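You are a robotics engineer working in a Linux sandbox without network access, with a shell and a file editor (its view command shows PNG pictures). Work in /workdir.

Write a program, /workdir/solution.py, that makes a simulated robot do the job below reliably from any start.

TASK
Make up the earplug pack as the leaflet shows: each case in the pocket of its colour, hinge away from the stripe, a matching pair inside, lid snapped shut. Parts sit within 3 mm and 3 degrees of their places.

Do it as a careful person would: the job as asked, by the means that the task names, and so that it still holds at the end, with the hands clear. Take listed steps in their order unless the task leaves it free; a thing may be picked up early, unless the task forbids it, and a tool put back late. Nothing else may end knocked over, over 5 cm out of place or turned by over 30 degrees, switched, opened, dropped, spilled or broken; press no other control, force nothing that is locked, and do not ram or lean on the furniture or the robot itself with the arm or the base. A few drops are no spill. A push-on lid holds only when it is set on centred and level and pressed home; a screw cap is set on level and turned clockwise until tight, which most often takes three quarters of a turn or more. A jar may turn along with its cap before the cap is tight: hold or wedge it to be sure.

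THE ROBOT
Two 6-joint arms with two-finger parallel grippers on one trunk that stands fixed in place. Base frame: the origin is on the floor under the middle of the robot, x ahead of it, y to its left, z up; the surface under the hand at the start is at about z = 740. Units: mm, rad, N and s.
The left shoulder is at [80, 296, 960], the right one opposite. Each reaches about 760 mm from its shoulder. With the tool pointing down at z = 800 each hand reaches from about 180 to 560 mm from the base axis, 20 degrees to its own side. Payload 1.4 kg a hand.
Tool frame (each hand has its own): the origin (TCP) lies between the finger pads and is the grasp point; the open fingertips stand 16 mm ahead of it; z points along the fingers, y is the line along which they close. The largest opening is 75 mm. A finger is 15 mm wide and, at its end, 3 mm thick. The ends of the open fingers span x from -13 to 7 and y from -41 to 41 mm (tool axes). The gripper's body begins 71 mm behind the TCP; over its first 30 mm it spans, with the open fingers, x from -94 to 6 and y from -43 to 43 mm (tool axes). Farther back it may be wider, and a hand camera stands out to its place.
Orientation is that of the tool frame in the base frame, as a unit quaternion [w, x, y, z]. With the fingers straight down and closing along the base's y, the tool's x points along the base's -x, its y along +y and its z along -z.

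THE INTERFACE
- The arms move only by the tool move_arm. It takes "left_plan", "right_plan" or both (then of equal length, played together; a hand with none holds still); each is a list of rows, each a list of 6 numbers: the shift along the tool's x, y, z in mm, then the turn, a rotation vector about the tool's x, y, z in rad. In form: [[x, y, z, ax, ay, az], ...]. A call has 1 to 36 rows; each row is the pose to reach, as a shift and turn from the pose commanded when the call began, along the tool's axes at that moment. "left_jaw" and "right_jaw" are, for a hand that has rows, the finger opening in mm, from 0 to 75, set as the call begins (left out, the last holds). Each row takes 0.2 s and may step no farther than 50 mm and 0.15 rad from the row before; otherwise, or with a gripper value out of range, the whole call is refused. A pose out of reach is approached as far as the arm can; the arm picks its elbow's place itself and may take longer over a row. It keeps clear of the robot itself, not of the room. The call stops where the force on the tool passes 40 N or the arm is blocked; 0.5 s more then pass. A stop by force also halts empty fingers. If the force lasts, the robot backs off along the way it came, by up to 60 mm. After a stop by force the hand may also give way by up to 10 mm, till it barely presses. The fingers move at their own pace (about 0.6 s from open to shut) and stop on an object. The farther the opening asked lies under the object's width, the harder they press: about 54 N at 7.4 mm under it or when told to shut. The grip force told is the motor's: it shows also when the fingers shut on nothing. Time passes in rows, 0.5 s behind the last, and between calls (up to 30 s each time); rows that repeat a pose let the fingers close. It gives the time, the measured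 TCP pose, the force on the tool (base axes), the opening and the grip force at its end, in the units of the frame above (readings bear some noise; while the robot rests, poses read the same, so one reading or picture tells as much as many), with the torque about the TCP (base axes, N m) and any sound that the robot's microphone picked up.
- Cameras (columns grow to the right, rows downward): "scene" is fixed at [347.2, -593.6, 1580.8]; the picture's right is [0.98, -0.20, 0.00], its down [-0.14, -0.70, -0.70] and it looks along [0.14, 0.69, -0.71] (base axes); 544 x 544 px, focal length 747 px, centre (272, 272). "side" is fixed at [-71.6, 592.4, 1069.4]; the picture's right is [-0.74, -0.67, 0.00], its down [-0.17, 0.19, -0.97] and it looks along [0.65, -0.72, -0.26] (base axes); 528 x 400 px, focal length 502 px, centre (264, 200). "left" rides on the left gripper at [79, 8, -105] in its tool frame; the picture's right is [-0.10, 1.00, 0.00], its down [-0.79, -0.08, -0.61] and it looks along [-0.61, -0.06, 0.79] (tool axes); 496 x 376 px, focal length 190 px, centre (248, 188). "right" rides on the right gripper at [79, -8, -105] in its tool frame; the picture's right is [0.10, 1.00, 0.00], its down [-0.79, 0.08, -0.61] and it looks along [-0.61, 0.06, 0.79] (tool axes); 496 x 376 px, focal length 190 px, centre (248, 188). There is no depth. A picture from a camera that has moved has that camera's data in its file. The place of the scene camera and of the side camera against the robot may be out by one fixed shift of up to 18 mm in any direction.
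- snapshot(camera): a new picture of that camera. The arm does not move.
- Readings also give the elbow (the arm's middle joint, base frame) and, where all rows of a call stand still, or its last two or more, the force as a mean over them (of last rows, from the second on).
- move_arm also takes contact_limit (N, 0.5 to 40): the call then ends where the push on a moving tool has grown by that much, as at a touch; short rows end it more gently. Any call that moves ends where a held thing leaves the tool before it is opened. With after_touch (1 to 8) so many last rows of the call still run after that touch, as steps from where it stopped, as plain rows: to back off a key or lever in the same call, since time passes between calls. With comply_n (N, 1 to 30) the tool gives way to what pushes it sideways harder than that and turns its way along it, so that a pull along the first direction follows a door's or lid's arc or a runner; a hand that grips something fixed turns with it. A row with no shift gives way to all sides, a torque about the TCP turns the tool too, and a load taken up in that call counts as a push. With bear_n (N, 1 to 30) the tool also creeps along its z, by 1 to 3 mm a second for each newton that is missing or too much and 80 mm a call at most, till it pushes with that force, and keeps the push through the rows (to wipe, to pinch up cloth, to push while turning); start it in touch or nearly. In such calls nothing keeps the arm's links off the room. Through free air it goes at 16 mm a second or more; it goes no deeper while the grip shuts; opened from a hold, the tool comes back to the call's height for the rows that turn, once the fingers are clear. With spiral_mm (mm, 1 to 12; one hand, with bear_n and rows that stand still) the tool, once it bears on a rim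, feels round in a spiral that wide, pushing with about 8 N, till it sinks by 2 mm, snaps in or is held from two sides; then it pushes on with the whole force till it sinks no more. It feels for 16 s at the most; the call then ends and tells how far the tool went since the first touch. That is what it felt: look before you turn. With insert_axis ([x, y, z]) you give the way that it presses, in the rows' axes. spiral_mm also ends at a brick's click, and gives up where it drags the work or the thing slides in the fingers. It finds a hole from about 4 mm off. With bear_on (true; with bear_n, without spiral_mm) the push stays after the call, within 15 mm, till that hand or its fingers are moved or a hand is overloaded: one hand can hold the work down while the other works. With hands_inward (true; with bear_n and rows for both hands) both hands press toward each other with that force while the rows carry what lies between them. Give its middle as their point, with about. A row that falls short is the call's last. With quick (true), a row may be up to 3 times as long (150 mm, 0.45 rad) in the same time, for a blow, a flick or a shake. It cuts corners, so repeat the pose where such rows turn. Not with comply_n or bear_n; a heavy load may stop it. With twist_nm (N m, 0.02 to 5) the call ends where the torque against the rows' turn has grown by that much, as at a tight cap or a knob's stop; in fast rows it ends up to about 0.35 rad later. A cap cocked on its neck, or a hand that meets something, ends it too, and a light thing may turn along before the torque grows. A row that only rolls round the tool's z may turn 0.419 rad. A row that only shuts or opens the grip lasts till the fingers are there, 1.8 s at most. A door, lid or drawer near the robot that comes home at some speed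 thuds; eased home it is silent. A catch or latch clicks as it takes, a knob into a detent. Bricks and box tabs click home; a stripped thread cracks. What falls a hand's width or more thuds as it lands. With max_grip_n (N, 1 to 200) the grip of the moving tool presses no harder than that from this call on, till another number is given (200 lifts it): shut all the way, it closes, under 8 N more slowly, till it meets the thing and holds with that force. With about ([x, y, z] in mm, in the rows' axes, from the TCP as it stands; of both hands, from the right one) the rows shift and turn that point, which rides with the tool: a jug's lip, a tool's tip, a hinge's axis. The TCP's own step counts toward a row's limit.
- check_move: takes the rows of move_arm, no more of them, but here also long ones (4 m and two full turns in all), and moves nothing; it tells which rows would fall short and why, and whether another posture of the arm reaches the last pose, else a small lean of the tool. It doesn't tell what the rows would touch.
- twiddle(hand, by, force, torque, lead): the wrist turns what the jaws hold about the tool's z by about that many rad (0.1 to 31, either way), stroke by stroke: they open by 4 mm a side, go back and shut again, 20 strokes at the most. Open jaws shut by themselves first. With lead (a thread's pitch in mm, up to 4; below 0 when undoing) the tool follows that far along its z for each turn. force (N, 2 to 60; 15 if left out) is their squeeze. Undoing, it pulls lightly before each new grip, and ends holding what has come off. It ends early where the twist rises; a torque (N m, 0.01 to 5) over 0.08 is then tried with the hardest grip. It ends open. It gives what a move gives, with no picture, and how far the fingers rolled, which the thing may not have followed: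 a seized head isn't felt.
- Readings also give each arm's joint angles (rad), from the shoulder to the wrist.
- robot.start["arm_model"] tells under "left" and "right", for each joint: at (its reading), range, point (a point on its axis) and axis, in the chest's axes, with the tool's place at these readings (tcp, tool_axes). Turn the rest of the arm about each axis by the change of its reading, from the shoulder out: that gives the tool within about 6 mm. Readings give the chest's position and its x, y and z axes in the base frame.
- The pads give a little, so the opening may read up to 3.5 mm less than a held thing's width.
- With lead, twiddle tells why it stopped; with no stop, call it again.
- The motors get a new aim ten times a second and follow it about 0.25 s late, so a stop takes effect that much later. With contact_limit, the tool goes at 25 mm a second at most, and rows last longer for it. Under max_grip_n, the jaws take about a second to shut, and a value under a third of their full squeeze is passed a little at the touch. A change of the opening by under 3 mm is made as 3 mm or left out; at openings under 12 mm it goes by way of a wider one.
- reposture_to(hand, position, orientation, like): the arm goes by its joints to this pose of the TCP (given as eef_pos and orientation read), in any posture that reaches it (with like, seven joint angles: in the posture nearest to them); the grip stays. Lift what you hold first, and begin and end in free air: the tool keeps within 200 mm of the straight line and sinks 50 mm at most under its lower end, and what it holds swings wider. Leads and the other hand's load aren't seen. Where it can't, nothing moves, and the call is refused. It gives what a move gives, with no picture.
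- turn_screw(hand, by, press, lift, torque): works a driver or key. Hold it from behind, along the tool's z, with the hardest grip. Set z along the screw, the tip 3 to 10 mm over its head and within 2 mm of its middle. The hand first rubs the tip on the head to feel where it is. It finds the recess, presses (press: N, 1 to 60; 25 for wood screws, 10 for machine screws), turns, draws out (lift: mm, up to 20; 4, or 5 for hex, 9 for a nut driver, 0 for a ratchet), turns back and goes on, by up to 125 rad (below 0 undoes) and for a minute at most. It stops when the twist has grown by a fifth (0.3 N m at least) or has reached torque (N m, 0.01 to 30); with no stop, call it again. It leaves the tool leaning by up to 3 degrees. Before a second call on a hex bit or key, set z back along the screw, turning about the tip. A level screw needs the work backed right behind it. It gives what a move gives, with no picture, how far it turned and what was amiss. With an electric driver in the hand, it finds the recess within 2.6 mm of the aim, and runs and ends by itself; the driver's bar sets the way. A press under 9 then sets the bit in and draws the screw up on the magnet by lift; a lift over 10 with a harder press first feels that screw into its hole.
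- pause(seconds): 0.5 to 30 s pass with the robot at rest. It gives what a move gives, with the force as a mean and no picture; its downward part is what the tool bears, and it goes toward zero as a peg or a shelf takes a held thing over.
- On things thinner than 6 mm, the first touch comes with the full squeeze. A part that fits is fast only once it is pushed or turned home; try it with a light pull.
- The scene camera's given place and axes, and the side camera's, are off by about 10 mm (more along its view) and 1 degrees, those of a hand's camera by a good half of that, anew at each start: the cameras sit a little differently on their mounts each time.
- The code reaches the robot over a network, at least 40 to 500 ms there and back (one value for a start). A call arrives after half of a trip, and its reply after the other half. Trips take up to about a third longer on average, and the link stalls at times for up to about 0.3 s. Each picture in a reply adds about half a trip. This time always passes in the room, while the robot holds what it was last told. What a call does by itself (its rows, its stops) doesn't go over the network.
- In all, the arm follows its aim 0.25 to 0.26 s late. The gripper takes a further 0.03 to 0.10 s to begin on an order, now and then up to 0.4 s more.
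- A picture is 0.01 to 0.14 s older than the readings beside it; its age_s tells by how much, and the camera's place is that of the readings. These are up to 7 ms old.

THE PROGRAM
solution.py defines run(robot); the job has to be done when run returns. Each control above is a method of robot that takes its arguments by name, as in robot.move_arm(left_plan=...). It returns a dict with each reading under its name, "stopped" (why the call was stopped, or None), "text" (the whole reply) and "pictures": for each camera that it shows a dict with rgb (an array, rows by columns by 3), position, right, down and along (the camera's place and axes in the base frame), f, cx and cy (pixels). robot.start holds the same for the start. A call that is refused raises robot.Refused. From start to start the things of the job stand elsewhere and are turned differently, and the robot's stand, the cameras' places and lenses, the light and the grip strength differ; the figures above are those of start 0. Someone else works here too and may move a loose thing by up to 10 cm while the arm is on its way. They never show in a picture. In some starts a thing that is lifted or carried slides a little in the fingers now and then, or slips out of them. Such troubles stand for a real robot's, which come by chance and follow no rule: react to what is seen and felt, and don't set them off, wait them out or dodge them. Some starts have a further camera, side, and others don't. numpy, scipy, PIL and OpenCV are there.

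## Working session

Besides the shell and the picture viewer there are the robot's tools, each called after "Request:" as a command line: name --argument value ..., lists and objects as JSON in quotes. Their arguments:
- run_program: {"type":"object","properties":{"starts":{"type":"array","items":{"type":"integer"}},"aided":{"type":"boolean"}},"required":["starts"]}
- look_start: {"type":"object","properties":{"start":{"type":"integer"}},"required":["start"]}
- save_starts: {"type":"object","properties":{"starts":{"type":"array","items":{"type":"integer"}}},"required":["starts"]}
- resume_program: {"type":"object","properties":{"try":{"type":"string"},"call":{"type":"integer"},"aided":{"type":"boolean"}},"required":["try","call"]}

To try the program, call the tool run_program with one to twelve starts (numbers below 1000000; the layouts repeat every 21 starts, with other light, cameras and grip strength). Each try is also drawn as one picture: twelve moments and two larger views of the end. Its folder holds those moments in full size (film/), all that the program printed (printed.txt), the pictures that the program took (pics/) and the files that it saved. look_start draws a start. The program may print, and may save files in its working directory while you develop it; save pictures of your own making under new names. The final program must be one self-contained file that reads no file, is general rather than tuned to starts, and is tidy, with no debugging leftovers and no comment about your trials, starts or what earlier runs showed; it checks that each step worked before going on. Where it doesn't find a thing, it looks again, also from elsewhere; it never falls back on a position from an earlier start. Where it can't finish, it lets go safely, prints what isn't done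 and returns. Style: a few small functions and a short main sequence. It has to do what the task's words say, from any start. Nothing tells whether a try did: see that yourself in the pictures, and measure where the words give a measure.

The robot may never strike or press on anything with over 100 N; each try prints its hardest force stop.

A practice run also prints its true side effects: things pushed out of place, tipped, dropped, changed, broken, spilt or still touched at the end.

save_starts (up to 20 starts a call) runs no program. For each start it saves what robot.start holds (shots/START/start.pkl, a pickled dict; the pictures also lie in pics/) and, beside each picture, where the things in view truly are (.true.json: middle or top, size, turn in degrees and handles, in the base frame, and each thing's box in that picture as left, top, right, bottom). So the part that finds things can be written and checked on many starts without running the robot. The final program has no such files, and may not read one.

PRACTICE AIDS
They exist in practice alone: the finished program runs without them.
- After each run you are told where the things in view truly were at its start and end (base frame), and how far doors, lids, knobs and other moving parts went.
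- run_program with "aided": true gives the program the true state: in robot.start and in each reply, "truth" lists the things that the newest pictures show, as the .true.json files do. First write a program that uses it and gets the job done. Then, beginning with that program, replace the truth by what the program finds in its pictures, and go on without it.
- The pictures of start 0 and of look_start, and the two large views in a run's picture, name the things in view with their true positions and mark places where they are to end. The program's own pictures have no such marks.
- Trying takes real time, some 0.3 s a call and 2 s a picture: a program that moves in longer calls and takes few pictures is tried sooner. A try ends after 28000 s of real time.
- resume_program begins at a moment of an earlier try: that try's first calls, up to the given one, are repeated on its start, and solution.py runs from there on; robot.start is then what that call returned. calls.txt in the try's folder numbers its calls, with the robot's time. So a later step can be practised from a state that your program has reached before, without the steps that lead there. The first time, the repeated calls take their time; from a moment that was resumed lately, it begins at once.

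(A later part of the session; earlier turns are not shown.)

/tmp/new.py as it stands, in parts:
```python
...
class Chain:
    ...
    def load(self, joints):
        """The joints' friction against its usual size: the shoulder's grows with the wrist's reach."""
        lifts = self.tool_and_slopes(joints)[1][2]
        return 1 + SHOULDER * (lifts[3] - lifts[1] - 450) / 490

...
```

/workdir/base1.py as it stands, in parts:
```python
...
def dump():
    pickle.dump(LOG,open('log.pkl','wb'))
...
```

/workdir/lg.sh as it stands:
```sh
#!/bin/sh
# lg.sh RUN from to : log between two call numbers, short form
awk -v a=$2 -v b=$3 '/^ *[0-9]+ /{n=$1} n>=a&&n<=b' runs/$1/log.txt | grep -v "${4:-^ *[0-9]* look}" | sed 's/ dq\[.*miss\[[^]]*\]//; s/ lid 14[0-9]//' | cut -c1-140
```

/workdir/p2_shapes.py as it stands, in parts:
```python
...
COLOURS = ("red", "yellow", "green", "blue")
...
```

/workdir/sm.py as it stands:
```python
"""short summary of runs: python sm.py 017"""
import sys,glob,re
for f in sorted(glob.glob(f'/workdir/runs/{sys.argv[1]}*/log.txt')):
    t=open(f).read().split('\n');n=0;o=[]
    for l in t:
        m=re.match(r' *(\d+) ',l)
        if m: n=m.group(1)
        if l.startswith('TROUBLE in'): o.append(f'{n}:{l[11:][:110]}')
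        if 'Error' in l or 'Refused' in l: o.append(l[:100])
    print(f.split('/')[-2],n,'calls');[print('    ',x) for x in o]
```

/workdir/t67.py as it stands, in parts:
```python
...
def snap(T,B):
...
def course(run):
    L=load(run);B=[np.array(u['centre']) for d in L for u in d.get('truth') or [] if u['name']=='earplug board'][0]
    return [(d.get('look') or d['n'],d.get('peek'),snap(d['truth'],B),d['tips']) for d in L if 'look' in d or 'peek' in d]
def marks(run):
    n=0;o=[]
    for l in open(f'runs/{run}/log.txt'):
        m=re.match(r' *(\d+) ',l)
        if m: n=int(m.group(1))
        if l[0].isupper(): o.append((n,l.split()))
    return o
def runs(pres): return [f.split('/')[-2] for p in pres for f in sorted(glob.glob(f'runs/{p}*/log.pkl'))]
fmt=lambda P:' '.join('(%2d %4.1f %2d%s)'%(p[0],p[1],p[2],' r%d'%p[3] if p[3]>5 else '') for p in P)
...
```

```bash
cd /workdir && mkdir -p old/v11 && cp p[1-7]_*.py hooks.py old/v11/; python sm.py 055; python t67.py 055 | tail -4; cat e25.py; cat t70.py; cat t68.py
```

```text
055_start1119 460 calls
     44:pick the yellow case isn't where it was
055_start1120 501 calls
055_start1121 509 calls
055_start1122 477 calls
055_start1123 491 calls
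     19:pick the red case isn't where it was
055_start1124 516 calls
055_start1125 561 calls
     71:pick the green case isn't where it was
     74:pick the green case isn't where it was
055_start1126 598 calls
055_start1127 513 calls
055_start1128 524 calls
055_start1129 500 calls
055_start1130 569 calls
     19:pick the red case isn't where it was
     365:put the green pair doesn't go down into its place
1130 3 z16.5 r-0.3 (-1  7.5 -1) (-1 -3.5 -1) | = | (-1  8.5  0) (-1 -3.5  0) c [-1.   0.5] [-1.   1.5] 
release x -0.7±1.0 y [ 6.92 -4.77] [0.67 0.91] yaw -0.8±0.8 rolled 4 case [-0.67  0.31  0.02] [0.96 0.7  0.38]
before lids x -0.7±1.0 y [ 6.96 -4.75] [0.71 0.88] yaw -0.7±0.9 rolled 4 case [-0.65  0.35  0.02] [0.95 0.71 0.38]
end x -0.7±1.3 y [ 6.56 -7.33] [0.92 2.44] yaw 0.6±1.4 rolled 27 case [-0.71  0.1   0.  ] [0.76 0.81 0.  ]
# lid sweep variants: forward to about 30 degrees, truth, back again
VARIANTS = {"A": {}, "D": dict(pre=6), "E": dict(pre=1.8), "B": dict(rate=0.5), "C": dict(rate=2), "F": dict(opening=0), "G": dict(opening=19), "H": dict(rate=0.28)}
def vpath(case, lean, pre=3.5, rate=1, opening=14):
    outward = np.exp(1j * lean)
    run_up = LID_REACH * np.exp(1j * (np.pi - LID_OPEN)) + outward * np.array([7 - 19j, 6 - 16j, 4.5 - 13j, 2.5 - 9.5j, -5.5j, -3 - 1.5j])
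    sweep = (LID_REACH - pre) * np.exp(1j * np.linspace(np.radians(39), lean + np.radians(81), 14)) - 2
    tips = np.append(run_up, sweep) - 10j * outward
    carry_on = abs(tips[-1] + 2) * np.exp(1j * np.linspace(np.angle(tips[-1] + 2), np.radians(162), 8)[1:]) - 2
    tips = np.append(tips, carry_on)[:22]
    s = np.linspace(0, 21, int(21 * rate) + 1)
    tips = np.interp(s, np.arange(22), tips.real) + 1j * np.interp(s, np.arange(22), tips.imag)
    return [case.pose @ pose(HINGE + (tip.real, 0, tip.imag), hand_axes(lean)) for tip in tips]
def peek(arm, tag, **k):
    arm.robot.snapshot(camera=arm.side)
    _LOG.append(dict(peek=tag, n=_T["calls"], truth=_T["truth"], tips=arm.tips, **k))
def run(robot):
    scene = Scene()
    arms = [Arm(robot, "left", scene), Arm(robot, "right", scene)]
    for arm in arms: attempt(survey, arms, arm)
    for step, colour in product((seat_case, fill_case), COLOURS): attempt(step, arms, colour)
    count = int(robot.start["left_eef_pos"][0] * 10 + robot.start["right_eef_pos"][1] * 10); names = list(VARIANTS)
    for k, colour in enumerate(COLOURS):
        case = scene.cases[colour]; case.pose = scene.pocket(colour)
        arm, path = plan_lid(arms, case); lean = np.arctan2(path[0][0, 2], -path[0][2, 2])
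        rise(arm, OVER_LIDS + 3); travel(arm, path[0], OVER_LIDS, opening=14)
        try:
            arm.look(); arm.go(shifted(path[0], [1, 0, 10]), pace=8); arm.look(); arm.go(path[0], pace=4)
            for rep in range(6):
                count += 1; name = names[count % len(names)]; V = VARIANTS[name]
                if abs(arm.opening - V.get("opening", 14)) > 2: arm.set_fingers(V.get("opening", 14))
                settle(arm, lambda: (arm.look(), path[0])[1], weights_for((2, 2, 2)))
                p = vpath(case, lean, **V)
                peek(arm, "before", k=k, name=name)
                arm.trace(p[1:], touching=True); peek(arm, "after", k=k, name=name)
                arm.trace(vpath(case, lean, pre=V.get("pre", 3.5))[-2::-1], touching=True)
        except Trouble as e: note("TROUBLE in reps", e)
        arm.go(at_height(shifted(path[0], [1, 0, 0]), OVER_LIDS), pace=8)
        arm.go(shifted(arm.tips, [-60, 0, 0])); arm.look(); peek(arm, "end", k=k, name="")
from t67 import *
from collections import defaultdict
R=defaultdict(list);rel=[]
for run in runs(sys.argv[1:]):
    L=load(run);B=[np.array(u['centre']) for d in L for u in d.get('truth') or [] if u['name']=='earplug board'][0]
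    P=[d for d in L if 'peek' in d and 'name' in d]
    first=set()
    for a,b in zip(P,P[1:]):
        if a['peek']=='before' and b['peek']=='after':
            k=a['k'];sa,sb=snap(a['truth'],B),snap(b['truth'],B)
            l=[u for u in b['truth'] if u['name']==COLOURS[k]+' case lid']
            la=[u for u in a['truth'] if u['name']==COLOURS[k]+' case lid']
            if k not in sa or k not in sb: R[a['name']].append(None);continue
            if k not in first: first.add(k);rel.append(np.c_[sa[k][:,:2]-sa['c',k][:2],sa[k][:,2:]])
            R[a['name']].append(dict(a=sa[k],b=sb[k],ca=sa['c',k],cb=sb['c',k],lid=l[0]['now'] if l else -1,lid0=la[0]['now'] if la else -1,run=run,k=k))
rel=np.array(rel);print('first state x',rel[:,:,0].mean(),rel[:,:,0].std(),'y',rel[:,:,1].mean(0),rel[:,:,1].std(0),'yaw',rel[:,:,2].mean(),rel[:,:,2].std(),'rolled',(rel[:,:,3]>20).sum(),len(rel))
for n in sorted(R):
    X=[x for x in R[n] if x];miss=[x for x in X if x['lid']>100];Y=[x for x in X if x['lid']<=100]
    d=np.array([x['b']-x['a'] for x in Y]);dc=np.array([x['cb']-x['ca'] for x in Y])
    roll=np.abs(d[:,:,3])>15;ok=~roll
    dy=d[:,:,1]-dc[:,1:2];dx=d[:,:,0]-dc[:,0:1]
    print(n,len(R[n]),'none',len(R[n])-len(X),'miss',len(miss),'lid %.0f±%.0f'%(np.mean([x['lid'] for x in Y]),np.std([x['lid'] for x in Y])),'lid0 %.0f'%np.mean([x['lid0'] for x in Y]),'rolls',roll.sum(),'of',roll.size,'dyaw %.2f±%.2f'%(d[:,:,2][ok].mean(),d[:,:,2][ok].std()),'dx %.2f±%.2f'%(dx[ok].mean(),dx[ok].std()),'dy %.2f±%.2f'%(dy[ok].mean(),dy[ok].std()),'|dy|>2',(np.abs(dy)>2).sum(),'case',dc.mean(0).round(2),dc.std(0).round(2))
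from t67 import *
R={}
for run in runs(sys.argv[1:]):
    C=course(run);M=marks(run)
    for n0,w in M:
        if w[0]!='PLAN_LID': continue
        k=COLOURS.index(w[1]);cur={};line=[]
        for n,tag,s,t in C:
            if n>n0 and tag and tag!='over' and k in cur and k in s:
                d=s[k]-cur[k];dc=s['c',k]-cur['c',k];rolled=(np.abs(d[:,3])>20)
                R.setdefault(tag,[]).append((*dc,*d[:,0]-dc[0],*d[:,2],rolled.sum()))
                line.append(f"{tag[:5]} y{t[1,3]-POCKET_YS[k]:.1f} c{dc[:2].astype(int)}"+(f" a{d[:,2].astype(int)}" if d[:,2].any() else '')+(f" ROLL{s[k][:,3].astype(int)}" if rolled.any() else ''))
            cur.update(s)
            if n>n0 and tag=='left': break
        if any('ROLL' in l for l in line) or '-v' in os.environ.get('V',''): print(run[-4:],k,' | '.join(line))
for t,A in R.items():
    A=np.array(A);print(t,len(A),'case',A[:,:2].mean(0).round(1),np.abs(A[:,:2]).mean(0).round(1),'rel x %.2f±%.2f'%(A[:,3:5].mean(),A[:,3:5].std()),'yaw %.2f±%.2f'%(A[:,5:7].mean(),A[:,5:7].std()),'rolls',A[:,7].sum())
```

```bash
cd /workdir && python t68.py 046; python t70.py 047; python t67.py 055 | cut -c1-130 | head -48
```

```text
1061 1 touch y1.7 c[-1  0] a[-1  0] | up y-0.4 c[0 0] a[ 0 -2] ROLL[1 1] | over  y1.3 c[0 0] a[1 1] | flat y1.2 c[ 2 -1] | press y2.3 c[0 0] | left y2.1 c[0 0]
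1061 3 touch y1.3 c[-1  0] a[1 0] | up y0.6 c[0 0] a[1 0] ROLL[ 0 45] | over  y-0.2 c[ 0 -1] | flat y-0.2 c[2 2] | press y-0.6 c[0 0] | left y-0.2 c[0 0]
1062 0 touch y-1.5 c[-1  0] | up y-2.3 c[0 0] | over  y-0.3 c[0 0] a[1 1] ROLL[22 29] | flat y-1.2 c[1 0] ROLL[ 0 30] | press y-0.1 c[0 0] | left y-3.9 c[0 0]
1062 1 touch y0.8 c[0 0] a[1 1] ROLL[ 0 45] | up y-1.0 c[0 0] | over  y-1.1 c[0 0] | flat y1.2 c[0 0] | press y0.5 c[0 0] | left y-2.0 c[0 0]
1063 0 touch y-0.4 c[0 0] a[-1 -1] | up y0.5 c[ 0 -1] a[1 1] ROLL[45  0] | over  y-0.5 c[0 0] | flat y-0.1 c[2 0] a[1 1] | press y0.2 c[0 0] a[-1  0] | left y-1.1 c[0 0] a[1 0]
1063 1 touch y0.0 c[ 0 -1] | up y-0.7 c[0 0] a[1 1] ROLL[ 0 45] | over  y-0.2 c[0 0] a[1 0] | flat y-0.9 c[2 0] | press y-0.4 c[0 0] | left y-1.2 c[0 0]
1066 1 touch y0.2 c[-2  0] a[0 1] ROLL[45  0] | up y0.4 c[0 0] | over  y2.3 c[0 0] | flat y0.0 c[2 0] | press y0.3 c[0 0] | left y-0.5 c[0 0]
touch 33 case [-0.8 -0.1] [0.9 0.2] rel x 0.36±0.59 yaw -0.20±0.80 rolls 2.0
up 33 case [-0.1  0.1] [0.1 0.2] rel x 0.08±0.32 yaw 0.29±0.81 rolls 4.0
over top 33 case [ 0. -0.] [0.  0.2] rel x -0.03±0.35 yaw 0.33±0.68 rolls 2.0
flat 33 case [ 1.3 -0.1] [1.3 0.4] rel x -0.18±0.39 yaw 0.08±0.32 rolls 1.0
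pressed 41 case [-0.1 -0. ] [0.1 0. ] rel x 0.02±0.38 yaw -0.02±0.15 rolls 0.0
left 41 case [ 0.1 -0. ] [0.1 0. ] rel x -0.02±0.44 yaw 0.00±0.16 rolls 0.0
swept 8 case [ 0.8 -0.2] [0.8 0.5] rel x -0.19±0.53 yaw 0.56±1.12 rolls 0.0
first state x 0.425 1.1155155758661552 y [ 6.08 -6.75] [0.79 1.68] yaw 0.8375 1.4785444700785975 rolled 11 40
A 30 none 0 miss 0 lid 27±6 lid0 146 rolls 2 of 60 dyaw 0.12±0.59 dx 0.10±0.30 dy 0.07±0.61 |dy|>2 2 case [-0.23  0.    0.03] [0.5  0.52 0.31]
B 30 none 0 miss 1 lid 27±6 lid0 146 rolls 3 of 58 dyaw 0.55±0.85 dx 0.00±0.38 dy -0.09±0.61 |dy|>2 2 case [-0.14  0.1   0.  ] [0.43 0.55 0.45]
C 30 none 0 miss 0 lid 28±6 lid0 146 rolls 1 of 60 dyaw 0.44±0.85 dx -0.05±0.34 dy -0.08±0.65 |dy|>2 0 case [-0.13  0.    0.  ] [0.34 0.58 0.37]
D 30 none 0 miss 0 lid 25±5 lid0 145 rolls 2 of 60 dyaw 0.24±0.60 dx 0.00±0.26 dy -0.10±0.51 |dy|>2 2 case [-0.17  0.    0.  ] [0.52 0.45 0.37]
E 30 none 0 miss 1 lid 29±5 lid0 146 rolls 0 of 58 dyaw 0.33±0.82 dx -0.03±0.45 dy -0.09±0.47 |dy|>2 0 case [-0.14  0.03  0.03] [0.43 0.32 0.18]
F 30 none 0 miss 0 lid 28±5 lid0 145 rolls 3 of 60 dyaw 0.26±0.69 dx 0.00±0.26 dy 0.02±0.51 |dy|>2 2 case [-0.13  0.07  0.07] [0.43 0.44 0.36]
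G 30 none 0 miss 0 lid 28±5 lid0 146 rolls 0 of 60 dyaw 0.35±0.75 dx 0.03±0.26 dy -0.18±0.59 |dy|>2 0 case [-0.1   0.07 -0.03] [0.4  0.51 0.41]
H 30 none 0 miss 0 lid 24±6 lid0 145 rolls 3 of 60 dyaw -0.26±1.30 dx -0.21±0.52 dy 0.12±0.59 |dy|>2 1 case [ 0.   -0.13 -0.37] [0.26 0.76 0.55]
1119 0 z15.9 r-0.1 (-1  7.5 -2) (-2 -4.5 -1) | (-1  7.5 -1) (-2 -4.5  0) | ( 1  6.5  0) ( 0 -5.5  1) c [-2.   1.5] [0.  0.5] 
1119 1 z16.3 r 0.3 (-3  8.5 -1) ( 0 -8.5  0) | = | (-1  7.5  1) ( 2 -8.5  0) c [-2.   1.5] [0.  0.5] BAD
1119 2 z16.9 r 0.0 ( 0  7.5 -1) (-1 -4.5 -1) | = | (-1  7.5 -1) (-2 -4.5 -1) c [0.  1.5] [-1.   1.5] 
1119 3 z16.1 r-0.3 (-2  6.5 -1) (-1 -4.5 -1) | = | (-1  7.5  3) ( 0 -4.5  3) c [-1.   1.5] [0.  1.5] 
1120 0 z16.1 r 0.1 ( 0  6.5 -1) (-2 -4.5 -1) | = | ( 0  5.5  1) (-1 -10.5  0 r45) c [-1.   0.5] [ 0.  -0.5] BAD
1120 1 z16.1 r 0.4 (-2  7.5  0) (-1 -4.5 -1) | = | (-3  6.5  2) (-2 -9.5  0 r45) c [0.  0.5] [-1.  -0.5] 
1120 2 z16.5 r-0.1 ( 0  6.5  0) ( 0 -4.5 -1) | = | (-1  5.5  2) (-1 -10.5 -1 r45) c [-1.   0.5] [-1.  -0.5] BAD
1120 3 z17.1 r 0.2 (-1  6.5 -1) ( 0 -5.5  1) | = | (-2  5.5  3) (-1 -8.5  2 r27) c [-1.  -0.5] [-1.  -0.5] 
1121 0 z17.1 r-0.4 ( 0  7.5  1) (-2 -5.5  1) | = | (-1  7.5 -1) (-3 -5.5  2) c [0.  0.5] [-1.   0.5] 
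1121 1 z16.3 r 0.3 (-1  7.5  0) ( 0 -4.5  0) | = | (-1  5.5  0) ( 0 -5.5  0) c [-2.   0.5] [-1.  -0.5] 
1121 2 z16.3 r 0.1 ( 0  7.5 -4 r45) (-2 -5.5 -4) | = | ( 0  8.5 -3 r45) (-1 -4.5 -2) c [0.  0.5] [0.  0.5] 
1121 3 z16.3 r-0.3 (-2  6.5 -1) (-1 -6.5  1) | = | (-1  7.5  0) ( 0 -5.5  4) c [-2.  -0.5] [-1.   1.5] BAD
1122 0 z16.8 r 0.1 ( 0  7.5  0) (-1 -4.5 -1) | = | (-1  5.5  2) (-1 -9.5  0 r45) c [0.  0.5] [-1.  -0.5] 
1122 1 z15.5 r 0.0 (-1  7.5  0) (-1 -3.5 -1) | = | (-1  6.5 -1) (-1 -4.5 -1) c [0.  1.5] [0.  0.5] 
1122 2 z16.8 r-0.5 ( 0  6.5 -1) (-1 -4.5 -1) | = | ( 0  6.5  2) (-2 -8.5  1 r45) c [-1.   0.5] [-2.   0.5] 
1122 3 z15.7 r-0.2 (-1  6.5  0) ( 0 -4.5 -1) | = | ( 0  7.5  3) ( 1 -4.5  2) c [-1.  -0.5] [0.  0.5] 
1123 0 z17.1 r 0.1 ( 1  6.5 -1) (-1 -4.5 -1) | = | ( 2  5.5  1) ( 0 -10.5  0 r45) c [-1.   0.5] [ 0.  -0.5] BAD
1123 1 z17.0 r 0.3 ( 0  6.5  0) (-1 -5.5 -1) | = | (-1  5.5  1) (-1 -10.5  0 r45) c [0.  0.5] [ 0.  -1.5] 
1123 2 z15.5 r-0.7 ( 1  5.5  1) (-1 -5.5  0) | = | ( 0  5.5  0) (-2 -5.5  0) c [-1.  -1.5] [-1.  -1.5] 
1123 3 z16.6 r-0.0 ( 0  6.5  0) (-1 -5.5 -1) | = | (-1  6.5  1) (-2 -10.5  0 r45) c [ 1.  -0.5] [ 0.  -0.5] BAD
1124 0 z15.9 r 0.1 ( 1  6.5 -1) ( 0 -4.5 -1) | = | ( 1  5.5  1) ( 0 -10.5  0 r45) c [0.  0.5] [ 0.  -0.5] BAD
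1124 1 z16.9 r-0.2 ( 1  7.5 -1) ( 0 -4.5 -1) | = | (-1  5.5  2) (-2 -9.5  0 r45) c [1.  0.5] [-1.  -0.5] 
1124 2 z17.1 r 0.1 ( 1  7.5 -1) ( 1 -4.5 -1) | = | (-1  5.5  3) (-2 -9.5  0 r45) c [1.  0.5] [-2.   0.5] BAD
1124 3 z16.2 r-0.1 ( 0  5.5 -1) ( 0 -5.5 -1) | = | (-2  6.5 -1) (-3 -6.5  2) c [ 1.  -0.5] [-1.  -0.5] 
1125 0 z16.6 r-0.0 (-1  6.5 -1) (-1 -4.5 -1) | = | (-2  6.5  1) (-2 -5.5  1) c [0.  0.5] [-2.   0.5] 
1125 1 z16.0 r-0.2 ( 0  6.5  0) (-1 -4.5  0) | = | ( 1  5.5  2) ( 1 -10.5  1 r45) c [-2.  -0.5] [ 0.  -0.5] BAD
1125 2 z17.2 r 0.0 ( 0  6.5 -1) (-1 -4.5 -1) | = | (-1  6.5  0) (-1 -8.5  0 r45) c [-2.   0.5] [-2.   0.5] 
1125 3 z17.1 r-0.3 (-2  6.5  0) (-1 -5.5 -1) | = | (-2  6.5  0) (-2 -4.5 -1) c [-1.   0.5] [-1.   0.5] 
1126 0 z17.1 r 0.2 (-2  7.5  0) ( 0 -4.5 -1) | = | ( 0  5.5  0) ( 2 -5.5  0) c [-2.   0.5] [ 0.  -0.5] 
1126 1 z16.5 r 0.5 ( 0  6.5 -2) ( 1 -5.5 -1) | ( 0  6.5 -1) ( 1 -5.5 -1) | ( 0  5.5 -1) ( 1 -5.5 -1) c [-2.  -0.5] [-1.  -0.5] 
1126 2 z17.3 r-0.2 (-1  5.5 -1) (-3 -5.5 -1) | = | (-2  6.5  1) (-3 -5.5  1) c [-2.  -0.5] [-2.  -0.5] 
1126 3 z16.4 r-0.0 ( 0  6.5 -2) (-1 -4.5 -2) | = | ( 1  6.5  3) ( 0 -9.5  0 r45) c [-1.  -0.5] [-1.   0.5] BAD
1127 0 z16.4 r-0.1 ( 1  6.5 -2) ( 0 -4.5 -1) | = | ( 0  5.5  0) ( 0 -10.5  0 r45) c [1.  0.5] [ 0.  -0.5] BAD
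1127 1 z15.8 r-0.2 (-1  7.5 -1) (-1 -3.5 -1) | = | (-1  7.5  2) (-1 -4.5  2) c [1.  0.5] [0.  0.5] 
1127 2 z16.8 r 0.1 (-2  6.5 -3 r45) (-1 -5.5 -1) | = | (-2  7.5 -2 r45) (-1 -5.5  3) c [-1.   0.5] [-1.   1.5] 
1127 3 z16.3 r-0.1 ( 0  6.5 -1) (-1 -5.5 -1) | = | ( 2  6.5  4) ( 2 -8.5  0 r45) c [-1.  -0.5] [1.  1.5] BAD
1128 0 z16.7 r 0.2 ( 0  7.5  0) ( 0 -4.5 -1) | = | ( 0  6.5  1) ( 1 -10.5  0 r45) c [ 0.  -0.5] [ 0.  -0.5] BAD
1128 1 z15.3 r 0.1 ( 0  6.5  0) ( 0 -4.5 -1) | = | ( 1  6.5 -1) ( 1 -5.5 -1) c [-1.  -0.5] [ 0.  -0.5] 
1128 2 z16.5 r 0.2 (-1  6.5 -1) (-1 -4.5 -1) | = | ( 0  5.5  3) ( 0 -9.5 -1 r45) c [-1.   0.5] [ 0.  -0.5] 
1128 3 z16.8 r-0.2 (-1  6.5 -1) (-1 -4.5 -1) | = | (-1  7.5  3) (-2 -10.5 -1 r45) c [-1.  -0.5] [-2.  -0.5] BAD
1129 0 z16.8 r 0.1 (-1  7.5  0) (-1 -4.5  0) | = | ( 0  6.5  1) (-1 -9.5 -1 r45) c [-1.   0.5] [ 0.  -0.5] 
1129 1 z16.0 r 0.3 (-1  7.5 -1) ( 0 -3.5 -1) | = | ( 0  7.5 -1) ( 1 -4.5  1) c [-1.   0.5] [-1.  -0.5] BAD
1129 2 z15.9 r 0.0 ( 1  7.5 -1) (-2 -3.5 -1) | = | (-1  7.5 -1) (-4 -3.5 -2) c [0.  1.5] [-2.   1.5] 
1129 3 z17.1 r-0.1 ( 0  7.5  0 r45) ( 1 -4.5 -1) | = | (-2  7.5  0 r45) (-2 -4.5  0) c [1.  0.5] [-1.  -0.5] 
1130 0 z17.1 r 0.4 (-1  6.5 -2) (-1 -6.5 -1) | (-1  7.5 -3) (-1 -5.5  2) | (-1  6.5 -1) (-1 -6.5  3) c [0.  0.5] [0.  0.5] 
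1130 1 z15.3 r 0.0 (-1  7.5 -1 r45) (-3 -3.5 -1) | (-1  8.5  1 r45) (-3 -3.5  1) | (-1  8.5  2 r45) (-2 -9.5  2 r45) c [-1.  -0.5]
1130 2 z17.0 r 0.1 (-2  8.5 -1) (-3 -3.5 -1) | = | (-2  7.5  1) (-3 -7.5  0 r45) c [-2.   1.5] [-2.   1.5] 
1130 3 z16.5 r-0.3 (-1  7.5 -1) (-1 -3.5 -1) | = | (-1  8.5  0) (-1 -3.5  0) c [-1.   0.5] [-1.   1.5] 
```

```bash
cd /workdir && cat > t77.py <<'E'
"""rolls in a lid's shutting against the gap between the plugs"""
from t67 import *
from collections import defaultdict
rows=[]
for run in runs(sys.argv[1:]):
    try: C=course(run);M=marks(run)
    except Exception as e: continue
    lids=[(n,COLOURS.index(w[1])) for n,w in M if w[0]=='PLAN_LID']
    seen=set()
    for (n0,k),(n1,_) in zip(lids,lids[1:]+[(10**6,0)]):
        if k in seen: continue
        seen.add(k)
        a=[s for n,_,s,t in C if n<=n0+6 and k in s];b=[s for n,_,s,t in C if n0+6<n<=n1 and k in s]
        if not a or not b: continue
        a,b=a[-1],b[-1]
        rows.append((run,k,a[k],b[k],a['c',k],b['c',k]))
pickle.dump(rows,open('lids.pkl','wb'))
G=defaultdict(list)
for run,k,a,b,ca,cb in rows:
    if abs(a[1,1]-ca[1])>9 : continue
    G[run[:3]>'044',min(a[0,1]-a[1,1],16)].append((*(np.abs(b[:,3]-a[:,3])>15),*(b[:,2]-a[:,2]),*(b[:,1]-a[:,1]-cb[1]+ca[1])))
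for g in sorted(G):
    A=np.array(G[g]);r=A[:,:2].any(1);print(g,len(A),'rolls L,R',A[:,:2].sum(0),'dyaw',A[~r,2:4].mean(0),A[~r,2:4].std(0),'dy',A[~r,4:6].mean(0))
E
python t77.py 025 035 038 046 049 052 055; python - <<'E'
import sys; sys.argv=['x']; sys.path.insert(0,'/workdir')
from t67 import *
from collections import defaultdict
G=defaultdict(list)
for run in runs(['047']):
    L=load(run);B=[np.array(u['centre']) for d in L for u in d.get('truth') or [] if u['name']=='earplug board'][0]
    P=[d for d in L if 'peek' in d and 'name' in d];cnt=defaultdict(int)
    for a,b in zip(P,P[1:]):
        if a['peek']=='before' and b['peek']=='after':
            k=a['k'];sa,sb=snap(a['truth'],B),snap(b['truth'],B)
            if k in sa and k in sb:
                cnt[k]+=1
                if abs(sa[k][1,1]-sa['c',k][1])>9: continue
                G[cnt[k]==1,min(sa[k][0,1]-sa[k][1,1],15)].append((*(np.abs(sb[k][:,3]-sa[k][:,3])>15),*(sb[k][:,2]-sa[k][:,2])))
for g in sorted(G): A=np.array(G[g]);print(g,len(A),A[:,:2].sum(0),A[:,2:].mean(0),A[:,2:].std(0))
E
```

```text
(False, np.float64(11.0)) 4 rolls L,R [1. 0.] dyaw [0. 0.] [0. 0.] dy [ 0.   -0.33]
(False, np.float64(12.0)) 8 rolls L,R [1. 0.] dyaw [0.14 0.14] [0.64 0.64] dy [-0.14 -0.43]
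(False, np.float64(13.0)) 5 rolls L,R [0. 0.] dyaw [0.4 0. ] [0.49 0.63] dy [0.  0.2]
(False, np.float64(14.0)) 9 rolls L,R [0. 0.] dyaw [1.11 0.44] [0.74 0.68] dy [ 0.22 -0.22]
(False, np.float64(15.0)) 32 rolls L,R [2. 0.] dyaw [0.9 0.8] [0.94 1.22] dy [-0.07 -0.13]
(False, np.float64(16.0)) 31 rolls L,R [1. 0.] dyaw [0.77 0.63] [1.02 1.08] dy [0.   0.07]
(True, np.float64(11.0)) 55 rolls L,R [ 1. 13.] dyaw [0.27 1.29] [0.86 3.59] dy [ 0.29 -0.44]
(True, np.float64(12.0)) 60 rolls L,R [ 1. 10.] dyaw [0.02 0.78] [0.77 1.07] dy [-0.14 -0.1 ]
(True, np.float64(13.0)) 15 rolls L,R [1. 0.] dyaw [0.5  1.07] [0.82 0.59] dy [-0.29 -0.21]
(True, np.float64(14.0)) 4 rolls L,R [1. 1.] dyaw [ 0.33 -0.33] [0.47 0.47] dy [ 0.   -0.33]
(True, np.float64(15.0)) 10 rolls L,R [0. 1.] dyaw [ 0.33 -0.44] [0.67 0.68] dy [-0.44 -0.56]
(True, 16) 11 rolls L,R [1. 3.] dyaw [1.14 0.14] [0.64 0.83] dy [-0.43 -0.29]
(False, np.float64(11.0)) 11 [0. 0.] [0.09 0.18] [1.16 0.72]
(False, np.float64(12.0)) 68 [0. 0.] [0.07 0.47] [0.77 0.67]
(False, np.float64(13.0)) 29 [2. 0.] [0.38 0.28] [1.06 0.74]
(False, np.float64(14.0)) 37 [1. 2.] [0.03 0.  ] [1.05 1.01]
(False, 15) 29 [2. 3.] [0.14 0.28] [0.78 0.94]
(True, np.float64(11.0)) 8 [0. 2.] [0.75 0.75] [0.97 0.66]
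(True, np.float64(12.0)) 18 [1. 1.] [0.5 0.5] [1.01 0.69]
(True, np.float64(13.0)) 2 [0. 0.] [0.5 1. ] [0.5 1. ]
(True, np.float64(14.0)) 2 [0. 0.] [1.  0.5] [0.  0.5]
(True, np.float64(15.0)) 6 [0. 0.] [ 0.83 -0.17] [0.69 0.37]
```

```bash
cd /workdir && cat > t78.py <<'E'
"""every change of the plugs' state from the first lid on"""
from t67 import *
from collections import Counter
cnt=Counter()
for run in runs(sys.argv[1:]):
    try: C=course(run);M=marks(run)
    except Exception as e: continue
    lids=[(n,COLOURS.index(w[1])) for n,w in M if w[0]=='PLAN_LID']
    cur={};curn={}
    for n,_,s,t in C:
        for k in range(4):
            if k in s:
                if k in cur and n>lids[0][0] and (np.abs(s[k][:,3]-cur[k][:,3])>15).any():
                    own=[j for m,j in lids if m<n][-1];since=[j for m,j in lids if curn[k]<m+3<n] 
                    cnt['own' if own==k else 'shut' if k<own else 'other']+=1
                    if 'V' in os.environ: print(run[-4:],k,'lid',own,'calls',curn[k],n,fmt(cur[k]),'->',fmt(s[k]),cc[k][:2],s['c',k][:2])
                cur[k]=s[k];curn[k]=n
        cc=globals().setdefault('cc',{});cc.update({k:s['c',k] for k in range(4) if k in s})
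print(cnt)
E
V=1 python t78.py 055; python t78.py 052; python t78.py 049;  ./lg.sh 055_start1120 400 440 xxxx | cut -c1-170
```

```text
1120 0 lid 0 calls 422 427 ( 0  6.5 -1) (-2 -4.5 -1) -> ( 1  5.5  0) ( 0 -10.5  0 r45) [-1.   0.5] [ 1.  -0.5]
1120 1 lid 0 calls 422 427 (-2  7.5  0) (-1 -4.5 -1) -> (-2  6.5  1) (-1 -9.5  1 r45) [0.  0.5] [ 0.  -0.5]
1120 3 lid 1 calls 438 444 (-1  6.5  1) (-1 -6.5  2) -> (-2  6.5  3) (-1 -9.5  3 r26) [-1.  -0.5] [-1.  -0.5]
1120 2 lid 2 calls 455 461 (-1  6.5  0) (-1 -5.5 -1) -> (-1  5.5  2) (-1 -10.5 -1 r45) [-2.  -0.5] [-1.  -0.5]
1122 0 lid 0 calls 401 407 ( 0  7.5  0) (-1 -4.5 -1) -> (-1  6.5  2) (-1 -9.5  0 r45) [0.  0.5] [-1.   0.5]
1122 2 lid 0 calls 401 407 ( 0  6.5 -1) (-1 -4.5 -1) -> ( 0  6.5  0) (-2 -8.5  0 r45) [-1.   0.5] [-1.   0.5]
1122 3 lid 0 calls 401 407 (-1  6.5  0) ( 0 -4.5 -1) -> (-1  6.5  1) ( 0 -9.5  1 r45) [-1.  -0.5] [-1.  -0.5]
1122 3 lid 3 calls 450 456 (-2  6.5  2) ( 0 -9.5  1 r45) -> ( 0  7.5  3) ( 1 -4.5  2) [-1.  -0.5] [0.  0.5]
1123 0 lid 0 calls 412 417 ( 1  6.5 -1) (-1 -4.5 -1) -> ( 2  5.5  1) ( 0 -10.5  0 r45) [-1.   0.5] [ 0.  -0.5]
1123 1 lid 0 calls 412 417 ( 0  6.5  0) (-1 -5.5 -1) -> (-1  6.5  1) (-1 -9.5  1 r37) [0.  0.5] [0.  0.5]
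1123 3 lid 3 calls 464 470 (-1  6.5  0) (-2 -5.5 -1) -> (-1  6.5  1) (-2 -10.5  0 r45) [ 0.  -0.5] [ 0.  -0.5]
1124 0 lid 0 calls 441 446 ( 1  6.5 -1) ( 0 -4.5 -1) -> ( 1  5.5  2) ( 0 -10.5  0 r45) [0.  0.5] [ 0.  -0.5]
1124 1 lid 0 calls 441 446 ( 1  7.5 -1) ( 0 -4.5 -1) -> ( 0  6.5  1) (-1 -9.5  1 r45) [1.  0.5] [0.  0.5]
1124 2 lid 0 calls 441 446 ( 1  7.5 -1) ( 1 -4.5 -1) -> ( 1  7.5  1) ( 0 -8.5  0 r45) [1.  0.5] [0.  0.5]
1125 1 lid 1 calls 501 506 ( 0  6.5  0) (-1 -4.5  0) -> ( 1  5.5  2) ( 1 -10.5  1 r45) [-2.  -0.5] [ 0.  -0.5]
1125 2 lid 1 calls 501 506 ( 0  6.5 -1) (-1 -4.5 -1) -> ( 0  6.5  1) (-1 -8.5  1 r37) [-2.   0.5] [-2.   0.5]
1126 3 lid 0 calls 519 524 ( 0  6.5 -2) (-1 -4.5 -2) -> ( 0  6.5  1) (-1 -10.5 -1 r45) [-1.  -0.5] [-1.  -0.5]
1127 0 lid 0 calls 433 438 ( 1  6.5 -2) ( 0 -4.5 -1) -> ( 1  5.5  0) ( 0 -10.5  0 r45) [1.  0.5] [ 0.  -0.5]
1127 1 lid 0 calls 433 438 (-1  7.5 -1) (-1 -3.5 -1) -> (-2  7.5  0) (-2 -8.5  0 r45) [1.  0.5] [0.  0.5]
1127 3 lid 0 calls 433 438 ( 0  6.5 -1) (-1 -5.5 -1) -> ( 0  5.5  0) (-1 -9.5  0 r45) [-1.  -0.5] [-2.  -0.5]
1127 1 lid 1 calls 445 447 (-2  7.5  0) (-2 -8.5  0 r45) -> (-3  7.5  0) (-3 -3.5  0) [0.  0.5] [-2.   0.5]
1128 0 lid 0 calls 449 454 ( 0  7.5  0) ( 0 -4.5 -1) -> ( 0  6.5  1) ( 1 -10.5  0 r45) [ 0.  -0.5] [ 0.  -0.5]
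1128 2 lid 0 calls 449 454 (-1  6.5 -1) (-1 -4.5 -1) -> (-1  6.5  1) (-1 -9.5  0 r45) [-1.   0.5] [-1.   0.5]
1128 3 lid 0 calls 449 454 (-1  6.5 -1) (-1 -4.5 -1) -> (-1  6.5  1) (-1 -9.5  1 r45) [-1.  -0.5] [-1.  -0.5]
1129 0 lid 0 calls 414 420 (-1  7.5  0) (-1 -4.5  0) -> ( 0  6.5  1) ( 0 -9.5  0 r45) [-1.   0.5] [ 0.  -0.5]
1130 2 lid 0 calls 497 503 (-2  8.5 -1) (-3 -3.5 -1) -> (-2  7.5  0) (-3 -7.5  0 r45) [-2.   1.5] [-1.   1.5]
1130 1 lid 1 calls 512 518 (-1  8.5  0 r45) (-2 -3.5  1) -> (-1  8.5  2 r45) (-2 -9.5  2 r45) [-1.   0.5] [-1.   0.5]
Counter({'other': 14, 'own': 13})
Counter({'own': 9, 'other': 7})
Counter({'own': 2})
 400 r 6r (34.3,-80.7,26.2|r0.4 p27.7 y-0.8) w21.8 F[3 3 0] 
 401 look (33.7,-81.2,25.3|r0.4 p27.6 y-0.8) jump[-0.6 -0.5 -0.9] sh 0.88 chi 1.1 tray[ 0.7 -0.2] c0.6
 402 r 7r (29.9,-83.4,15.8|r-0.2 p26.7 y-0.8) w21.8 F[-3 -1  0] 
 403 look (30.5,-83.0,16.8|r-0.1 p26.8 y-0.8) jump[0.6 0.4 1. ] sh 0.92 chi 0.4 tray[ 0.8 -0.2] c0.2
 404 look (30.5,-83.0,16.8|r-0.1 p26.8 y-0.8) jump[ 0. -0. -0.] sh 0.93 chi 0.3 tray[ 0.8 -0.2] c0.2
 405 r 6r (33.5,-80.8,25.6|r0.5 p27.6 y-0.8) w21.8 F[2 1 0] 
 406 look (33.0,-81.2,24.7|r0.4 p27.5 y-0.8) jump[-0.6 -0.4 -0.9] sh 0.89 chi 0.9 tray[ 0.8 -0.2] c0.5
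 407 r 6r (33.7,-80.8,23.8|r0.5 p27.7 y-0.8) w21.8 F[0 2 0] 
 408 look (34.4,-80.3,24.4|r0.6 p27.8 y-0.7) jump[0.7 0.4 0.5] sh 0.95 chi 0.7 tray[ 0.8 -0.2] c0.3
 409 r 7r (32.3,-81.6,17.7|r0.3 p27.2 y-0.8) w21.8 F[3 2 0] 
 410 look (31.6,-81.9,17.1|r0.2 p27.1 y-0.8) jump[-0.7 -0.4 -0.5] sh 0.89 chi 0.7 tray[ 0.7 -0.2] c0.7
LET_GO right blue pair (36.3,-82.0,11.4|r0.0 p-0.0 y-0.8)
 411 r 3r (31.0,-82.3,16.5|r0.1 p27.0 y-0.8) w24.6 F[3 3 0] 
 412 r 7r (33.9,-80.6,24.4|r0.6 p27.8 y-0.7) w24.6 F[0 0 0] 
 413 r 7r (35.4,-79.5,44.7|r0.6 p27.8 y-0.7) w24.6 F[3 3 0] 
 414 r 6r (50.4,-83.2,54.3|r-0.1 p27.7 y-0.1) w15.7 F[4 4 2] 
 415 look (50.5,-83.4,54.1|r-0.1 p27.7 y-0.1) jump[ 0.1 -0.2 -0.2] sh 0.97 chi 0.7 tray[ 0.8 -0.2] c1.1
       blue case (35.0,-83.5,3.5|r0.0 p0.0 y1.0) d[-0.6 -0.9  0. ] sh 0.76 ov 0.86 TRUE [ 34.  -83.    3.8] t0 y0
  PLUGS [-5.5  6.5]
  TR fill_case blue f [-197.2  377.4  175.2].1 case [ 34. -83.   9.] 0.0 0 tray [30.  0.] 0.0 P[ 1. -5.  3.]1,0 P[0. 7. 3.]-1,0
CHECKPOINT 415
SHUT_CASE red
FILL_CASE red
SEAT_CASE red
PLAN_LID red case
 416 r 20r (-165.0,-379.8,180.4|r-0.1 p10.6 y3.0) w15.7 F[0 1 1] 
 417 l 23r (107.6,82.2,65.7|r-0.1 p34.0 y-0.1) w13.6 F[-4  2  0] 
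 418 look (106.9,82.2,64.1|r-0.1 p33.8 y-0.1) jump[-0.7 -0.  -1.5] sh 0.95 chi 1.8 tray[ 0.7 -0.1] c1.3
 419 l 9r (107.5,83.1,23.7|r0.2 p33.8 y0.0) w13.6 F[1 0 0] 
 420 look (108.0,82.7,24.9|r0.2 p33.9 y-0.0) jump[ 0.5 -0.4  1.2] sh 0.96 chi 0.3 tray[ 0.4 -0.1] c1.3
 421 l 7r (106.7,82.4,13.3|r-0.1 p33.9 y0.1) w13.6 F[ 3 -1  1] 
 422 look (106.7,82.2,13.8|r-0.1 p34.0 y0.0) jump[ 0.1 -0.2  0.5] sh 0.96 chi 0.7 tray[ 0.4 -0.1] c1.1
 423 l 30r (32.1,81.8,23.1|r0.0 p34.7 y0.2) w13.6 F[ 2 -1  2] {'heard': 'click'}
 424 l 7r (34.2,80.9,29.2|r-0.3 p35.4 y0.2) w13.6 F[-1  0  0] 
 425 l 8r (26.8,81.4,57.8|r-0.3 p35.4 y0.3) w13.6 F[1 1 1] 
INSPECT red case
 426 l 13r (9.3,127.1,55.6|r0.0 p12.1 y0.0) w13.6 F[-1 -1  0] 
 427 look (9.5,126.5,55.2|r0.0 p12.2 y0.0) jump[ 0.2 -0.6 -0.3] sh 0.95 chi 1.7 tray[ 0.4 -0.1] c0.4
 428 l 9r (10.8,36.3,56.4|r-0.1 p20.3 y-0.2) w13.6 F[ 3 -1  0] 
 429 look (10.1,36.1,56.2|r-0.1 p20.1 y-0.2) jump[-0.7 -0.2 -0.2] sh 0.95 chi 1.2 tray[-0.1 -0.2] c0.8
       red case (35.4,81.7,4.3|r-0.0 p-4.0 y0.3) d[ 0.3 -0.7  0.8] lid 0 sh 0.83 ov 0.71 TRUE [36.  82.   3.8] t0 y0
       red case (34.0,82.3,5.7|r-0.0 p1.3 y0.2) d[-1.  -0.1  2.2] sh 0.12 ov 0.44 TRUE [36.  82.   3.8] t0 y0
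  TR shut_case red f [-24.9 -46.2  52.7] lid -0.0 case [36. 82.  9.] 0.0 0 tray [30.  0.] 0.0 P[ -1. -10.   3.]0,45 P[0. 6. 3.]0,0
CHECKPOINT 429
SHUT_CASE yellow
FILL_CASE yellow
SEAT_CASE yellow
PLAN_LID yellow case
 430 l 6r (11.1,35.6,68.0|r-0.1 p20.2 y-0.2) w13.6 F[2 0 1] 
 431 l 12r (110.4,25.9,64.7|r0.1 p42.3 y-0.0) w13.6 F[ 0 -1  1] 
 432 look (109.8,26.6,63.2|r0.2 p42.0 y0.0) jump[-0.5  0.7 -1.5] sh 0.86 chi 1.5 tray[ 0.  -0.1] c1.5
 433 l 9r (110.1,25.8,29.0|r-0.1 p42.1 y-0.1) w13.6 F[-4  2  1] 
 434 look (110.0,25.4,29.1|r-0.0 p42.2 y-0.1) jump[-0.1 -0.4  0.1] sh 0.77 chi 1.3 tray[ 0.  -0.2] c1.7
 435 l 7r (106.8,27.2,13.7|r0.2 p41.7 y-0.1) w13.6 F[ 2 -1  0] 
 436 look (106.8,27.5,14.1|r0.2 p41.7 y-0.1) jump[-0.   0.4  0.4] sh 0.94 chi 1.0 tray[ 0.2 -0.1] c1.3
 437 l 6r (107.5,26.6,15.9|r0.2 p42.1 y-0.1) w13.6 F[ 2 -1  0] 
 438 look (108.8,27.0,17.0|r0.1 p42.3 y0.0) jump[1.3 0.4 1.2] sh 0.93 chi 1.2 tray[ 0.3 -0.2] c1.4
 439 l 30r (29.0,27.4,24.2|r0.1 p42.1 y0.3) w13.6 F[0 0 2] 
 440 l 10r (28.4,26.5,22.9|r0.1 p42.2 y0.2) w13.6 F[-2  1  0] {'heard': 'click'}
```

```bash
cd /workdir && for r in 025 035 038; do python t78.py $r; done; sed -i "s/print(run\[-4:\],k,'lid',own,/print(run[-4:],k,'lid',own,_,/" t78.py; V=1 python t78.py 046; V=1 python t78.py 052; cat e24.py | head -40
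```

```text
Counter({'other': 3, 'own': 2})
Counter({'own': 3, 'other': 1})
1061 1 lid 1 up calls 571 573 (-3 10.5 -1) (-2 -8.5  1 r45) -> (-3  9.5 -1) (-2 -3.5 -1) [-2.   0.5] [-2.   0.5]
1061 3 lid 3 up calls 628 630 (-2  6.5  1) (-1 -4.5  0) -> (-2  6.5  2) (-2 -9.5  0 r45) [-2.   0.5] [-2.   0.5]
1062 0 lid 0 over top calls 457 459 (-3  8.5 -1 r45) ( 0 -5.5 -1) -> (-1  4.5  0 r22) (-1 -9.5  0 r29) [-2.  -0.5] [-2.  -0.5]
1062 0 lid 0 flat calls 459 461 (-1  4.5  0 r22) (-1 -9.5  0 r29) -> (-1  2.5  0) ( 0 -9.5  0 r30) [-2.  -0.5] [-1.  -0.5]
1062 1 lid 1 touch calls 480 482 (-3  6.5  0) (-2 -5.5 -1) -> (-3  6.5  1) (-2 -9.5  0 r45) [-2.   0.5] [-2.   0.5]
1063 3 lid 0 touch calls 465 467 ( 0  5.5  0) (-2 -5.5 -1) -> ( 0 10.5  0 r45) (-2 -6.5  0) [-1.   0.5] [-1.   0.5]
1063 0 lid 0 up calls 467 469 (-3  4.5 -2) (-3 -6.5 -1) -> (-3  9.5 -1 r45) (-3 -7.5  0) [-2.   0.5] [-2.  -0.5]
1063 1 lid 1 up calls 492 494 (-3  6.5  0) (-3 -5.5 -1) -> (-3  5.5  1) (-3 -9.5  0 r45) [-2.  -0.5] [-2.  -0.5]
1065 3 lid 0 touch calls 455 457 (-2  6.5  0) (-2 -5.5  0) -> (-2  5.5  2) (-2 -10.5  1 r45) [-2.  -0.5] [-2.  -1.5]
1066 1 lid 1 touch calls 488 490 (-2  5.5  0) (-2 -5.5  0) -> (-3 10.5  0 r45) (-4 -5.5  1) [0.  0.5] [-2.   0.5]
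1066 3 lid 2 touch calls 513 515 (-3  5.5  1) (-2 -5.5  1) -> (-3  5.5  1) (-2 -9.5  2 r30) [ 0.  -0.5] [ 0.  -0.5]
1067 2 lid 0 touch calls 421 423 (-4  6.5  0) (-3 -5.5  0) -> (-4  6.5  1) (-3 -9.5  1 r45) [-2.  -0.5] [-2.  -0.5]
1070 2 lid 0 touch calls 434 436 (-2  6.5  0) (-3 -4.5 -1) -> (-2  6.5  1) (-3 -8.5  0 r29) [-1.   0.5] [-1.   0.5]
Counter({'own': 8, 'other': 5})
1107 0 lid 0 None calls 380 386 (-1  6.5 -2 r45) (-2 -4.5  0) -> ( 0  5.5 -1 r45) (-1 -10.5  0 r45) [0.  0.5] [ 1.  -0.5]
1107 2 lid 0 None calls 380 386 ( 0  7.5 -1) (-1 -4.5 -1) -> ( 0  6.5  0) (-1 -9.5  1 r45) [ 0.  -0.5] [ 0.  -0.5]
1107 3 lid 0 None calls 380 386 (-3  7.5 -1) (-1 -4.5  0) -> (-3  7.5  1) (-1 -9.5  1 r45) [-1.  -0.5] [-1.  -0.5]
1108 2 lid 2 None calls 473 479 ( 0  7.5 -1) (-1 -3.5 -1) -> (-1  7.5  2) (-3 -8.5 -1 r45) [0.  0.5] [-2.   1.5]
1109 0 lid 0 None calls 444 449 (-2  6.5  0) (-1 -4.5 -1) -> (-1  5.5  1) ( 0 -10.5  0 r45) [0.  0.5] [ 0.  -0.5]
1109 3 lid 3 None calls 496 502 (-2  6.5 -1) (-2 -5.5 -1) -> (-2  6.5  1) (-2 -9.5  0 r45) [-1.  -0.5] [-1.   0.5]
1111 0 lid 0 None calls 445 450 (-1  7.5  0) (-1 -8.5  0 r45) -> (-1  1.5  1 r45) ( 0 -9.5  1 r45) [-1.   0.5] [-1.   0.5]
1112 1 lid 1 None calls 445 450 (-1  7.5 -1) (-2 -4.5 -1) -> ( 0  6.5  1) ( 0 -9.5  0 r45) [-2.  -0.5] [ 0.  -0.5]
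1113 2 lid 0 None calls 620 626 ( 0  6.5 -1) ( 0 -5.5 -1) -> (-1  5.5  1) (-1 -8.5  0 r28) [0.  0.5] [-1.   0.5]
1114 1 lid 1 None calls 422 428 (-1  6.5 -1) ( 0 -4.5 -1) -> (-1  6.5 -1) ( 0 -9.5  0 r45) [-1.  -0.5] [-1.  -0.5]
1114 2 lid 2 None calls 439 444 (-1  6.5 -1) (-2 -4.5 -1) -> ( 0  7.5  0) (-1 -8.5  0 r45) [-1.   0.5] [0.  1.5]
1116 2 lid 1 None calls 428 434 (-1  7.5 -1) (-3 -4.5 -2) -> (-1  6.5  0) (-3 -8.5  0 r45) [-2.   0.5] [-2.   0.5]
1117 1 lid 0 None calls 417 423 ( 0  5.5 -1) ( 1 -5.5 -1) -> (-1  5.5  0) ( 0 -8.5  1 r25) [-1.   0.5] [-2.   0.5]
1117 3 lid 0 None calls 417 423 (-2  7.5 -1) (-2 -4.5 -1) -> (-2  6.5  1) (-2 -9.5  1 r45) [-1.   0.5] [-1.  -0.5]
1118 2 lid 0 None calls 462 468 ( 0  8.5 -2) (-1 -3.5  0) -> ( 0  8.5  0) (-1 -7.5  0 r45) [-1.   1.5] [-2.   1.5]
1118 1 lid 1 None calls 481 487 (-2  7.5  0) (-1 -3.5 -1) -> (-1  7.5  1) ( 1 -8.5  0 r45) [-2.   0.5] [0.  0.5]
Counter({'own': 9, 'other': 7})
# instrumented lids: truth between the pieces of the sweep, in half of the runs
def peek(arm, tag):
    arm.robot.snapshot(camera=arm.side)
    _LOG.append(dict(peek=tag, n=_T["calls"], truth=_T["truth"], tips=arm.tips))
def shut_lid(arm, path):
    def aim():
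        arm.look()
        return path[0]
    split = int(arm.robot.start["left_eef_pos"][0] * 10 + arm.robot.start["right_eef_pos"][1] * 10) % 2
    rise(arm, OVER_LIDS + 3)
    travel(arm, path[0], OVER_LIDS, opening=14)
    with suppress(Trouble):
        arm.look()
    peek(arm, "over")
    arm.go(shifted(path[0], [1, 0, 10]), pace=8)
    arm.go(aim(), pace=4)
    settle(arm, aim, weights_for((2, 2, 2)))
    clicks = arm.clicks
    if split:
        for a, b, tag in ((1, 9, "touch"), (9, 15, "up"), (15, 22, "over top")):
            arm.trace(path[a:b], touching=True); peek(arm, tag)
        arm.trace(path[22:], touching=True); peek(arm, "flat")
    else:
        arm.trace(path[1:], touching=True); peek(arm, "swept")
    for force in (7, 11, 16, 22):
        if arm.clicks == clicks and arm.tips[2, 3] > 19:
            arm.press((0, 0, -force))
    peek(arm, "pressed")
    arm.lower(-8)
    arm.go(shifted(arm.tips, [-8, 0, 28]), pace=8)
    peek(arm, "left")Traceback (most recent call last):
  File "/workdir/t78.py", line 13, in <module>
    if k in cur and n>lids[0][0] and (np.abs(s[k][:,3]-cur[k][:,3])>15).any():
                      ~~~~^^^
IndexError: list index out of range
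```

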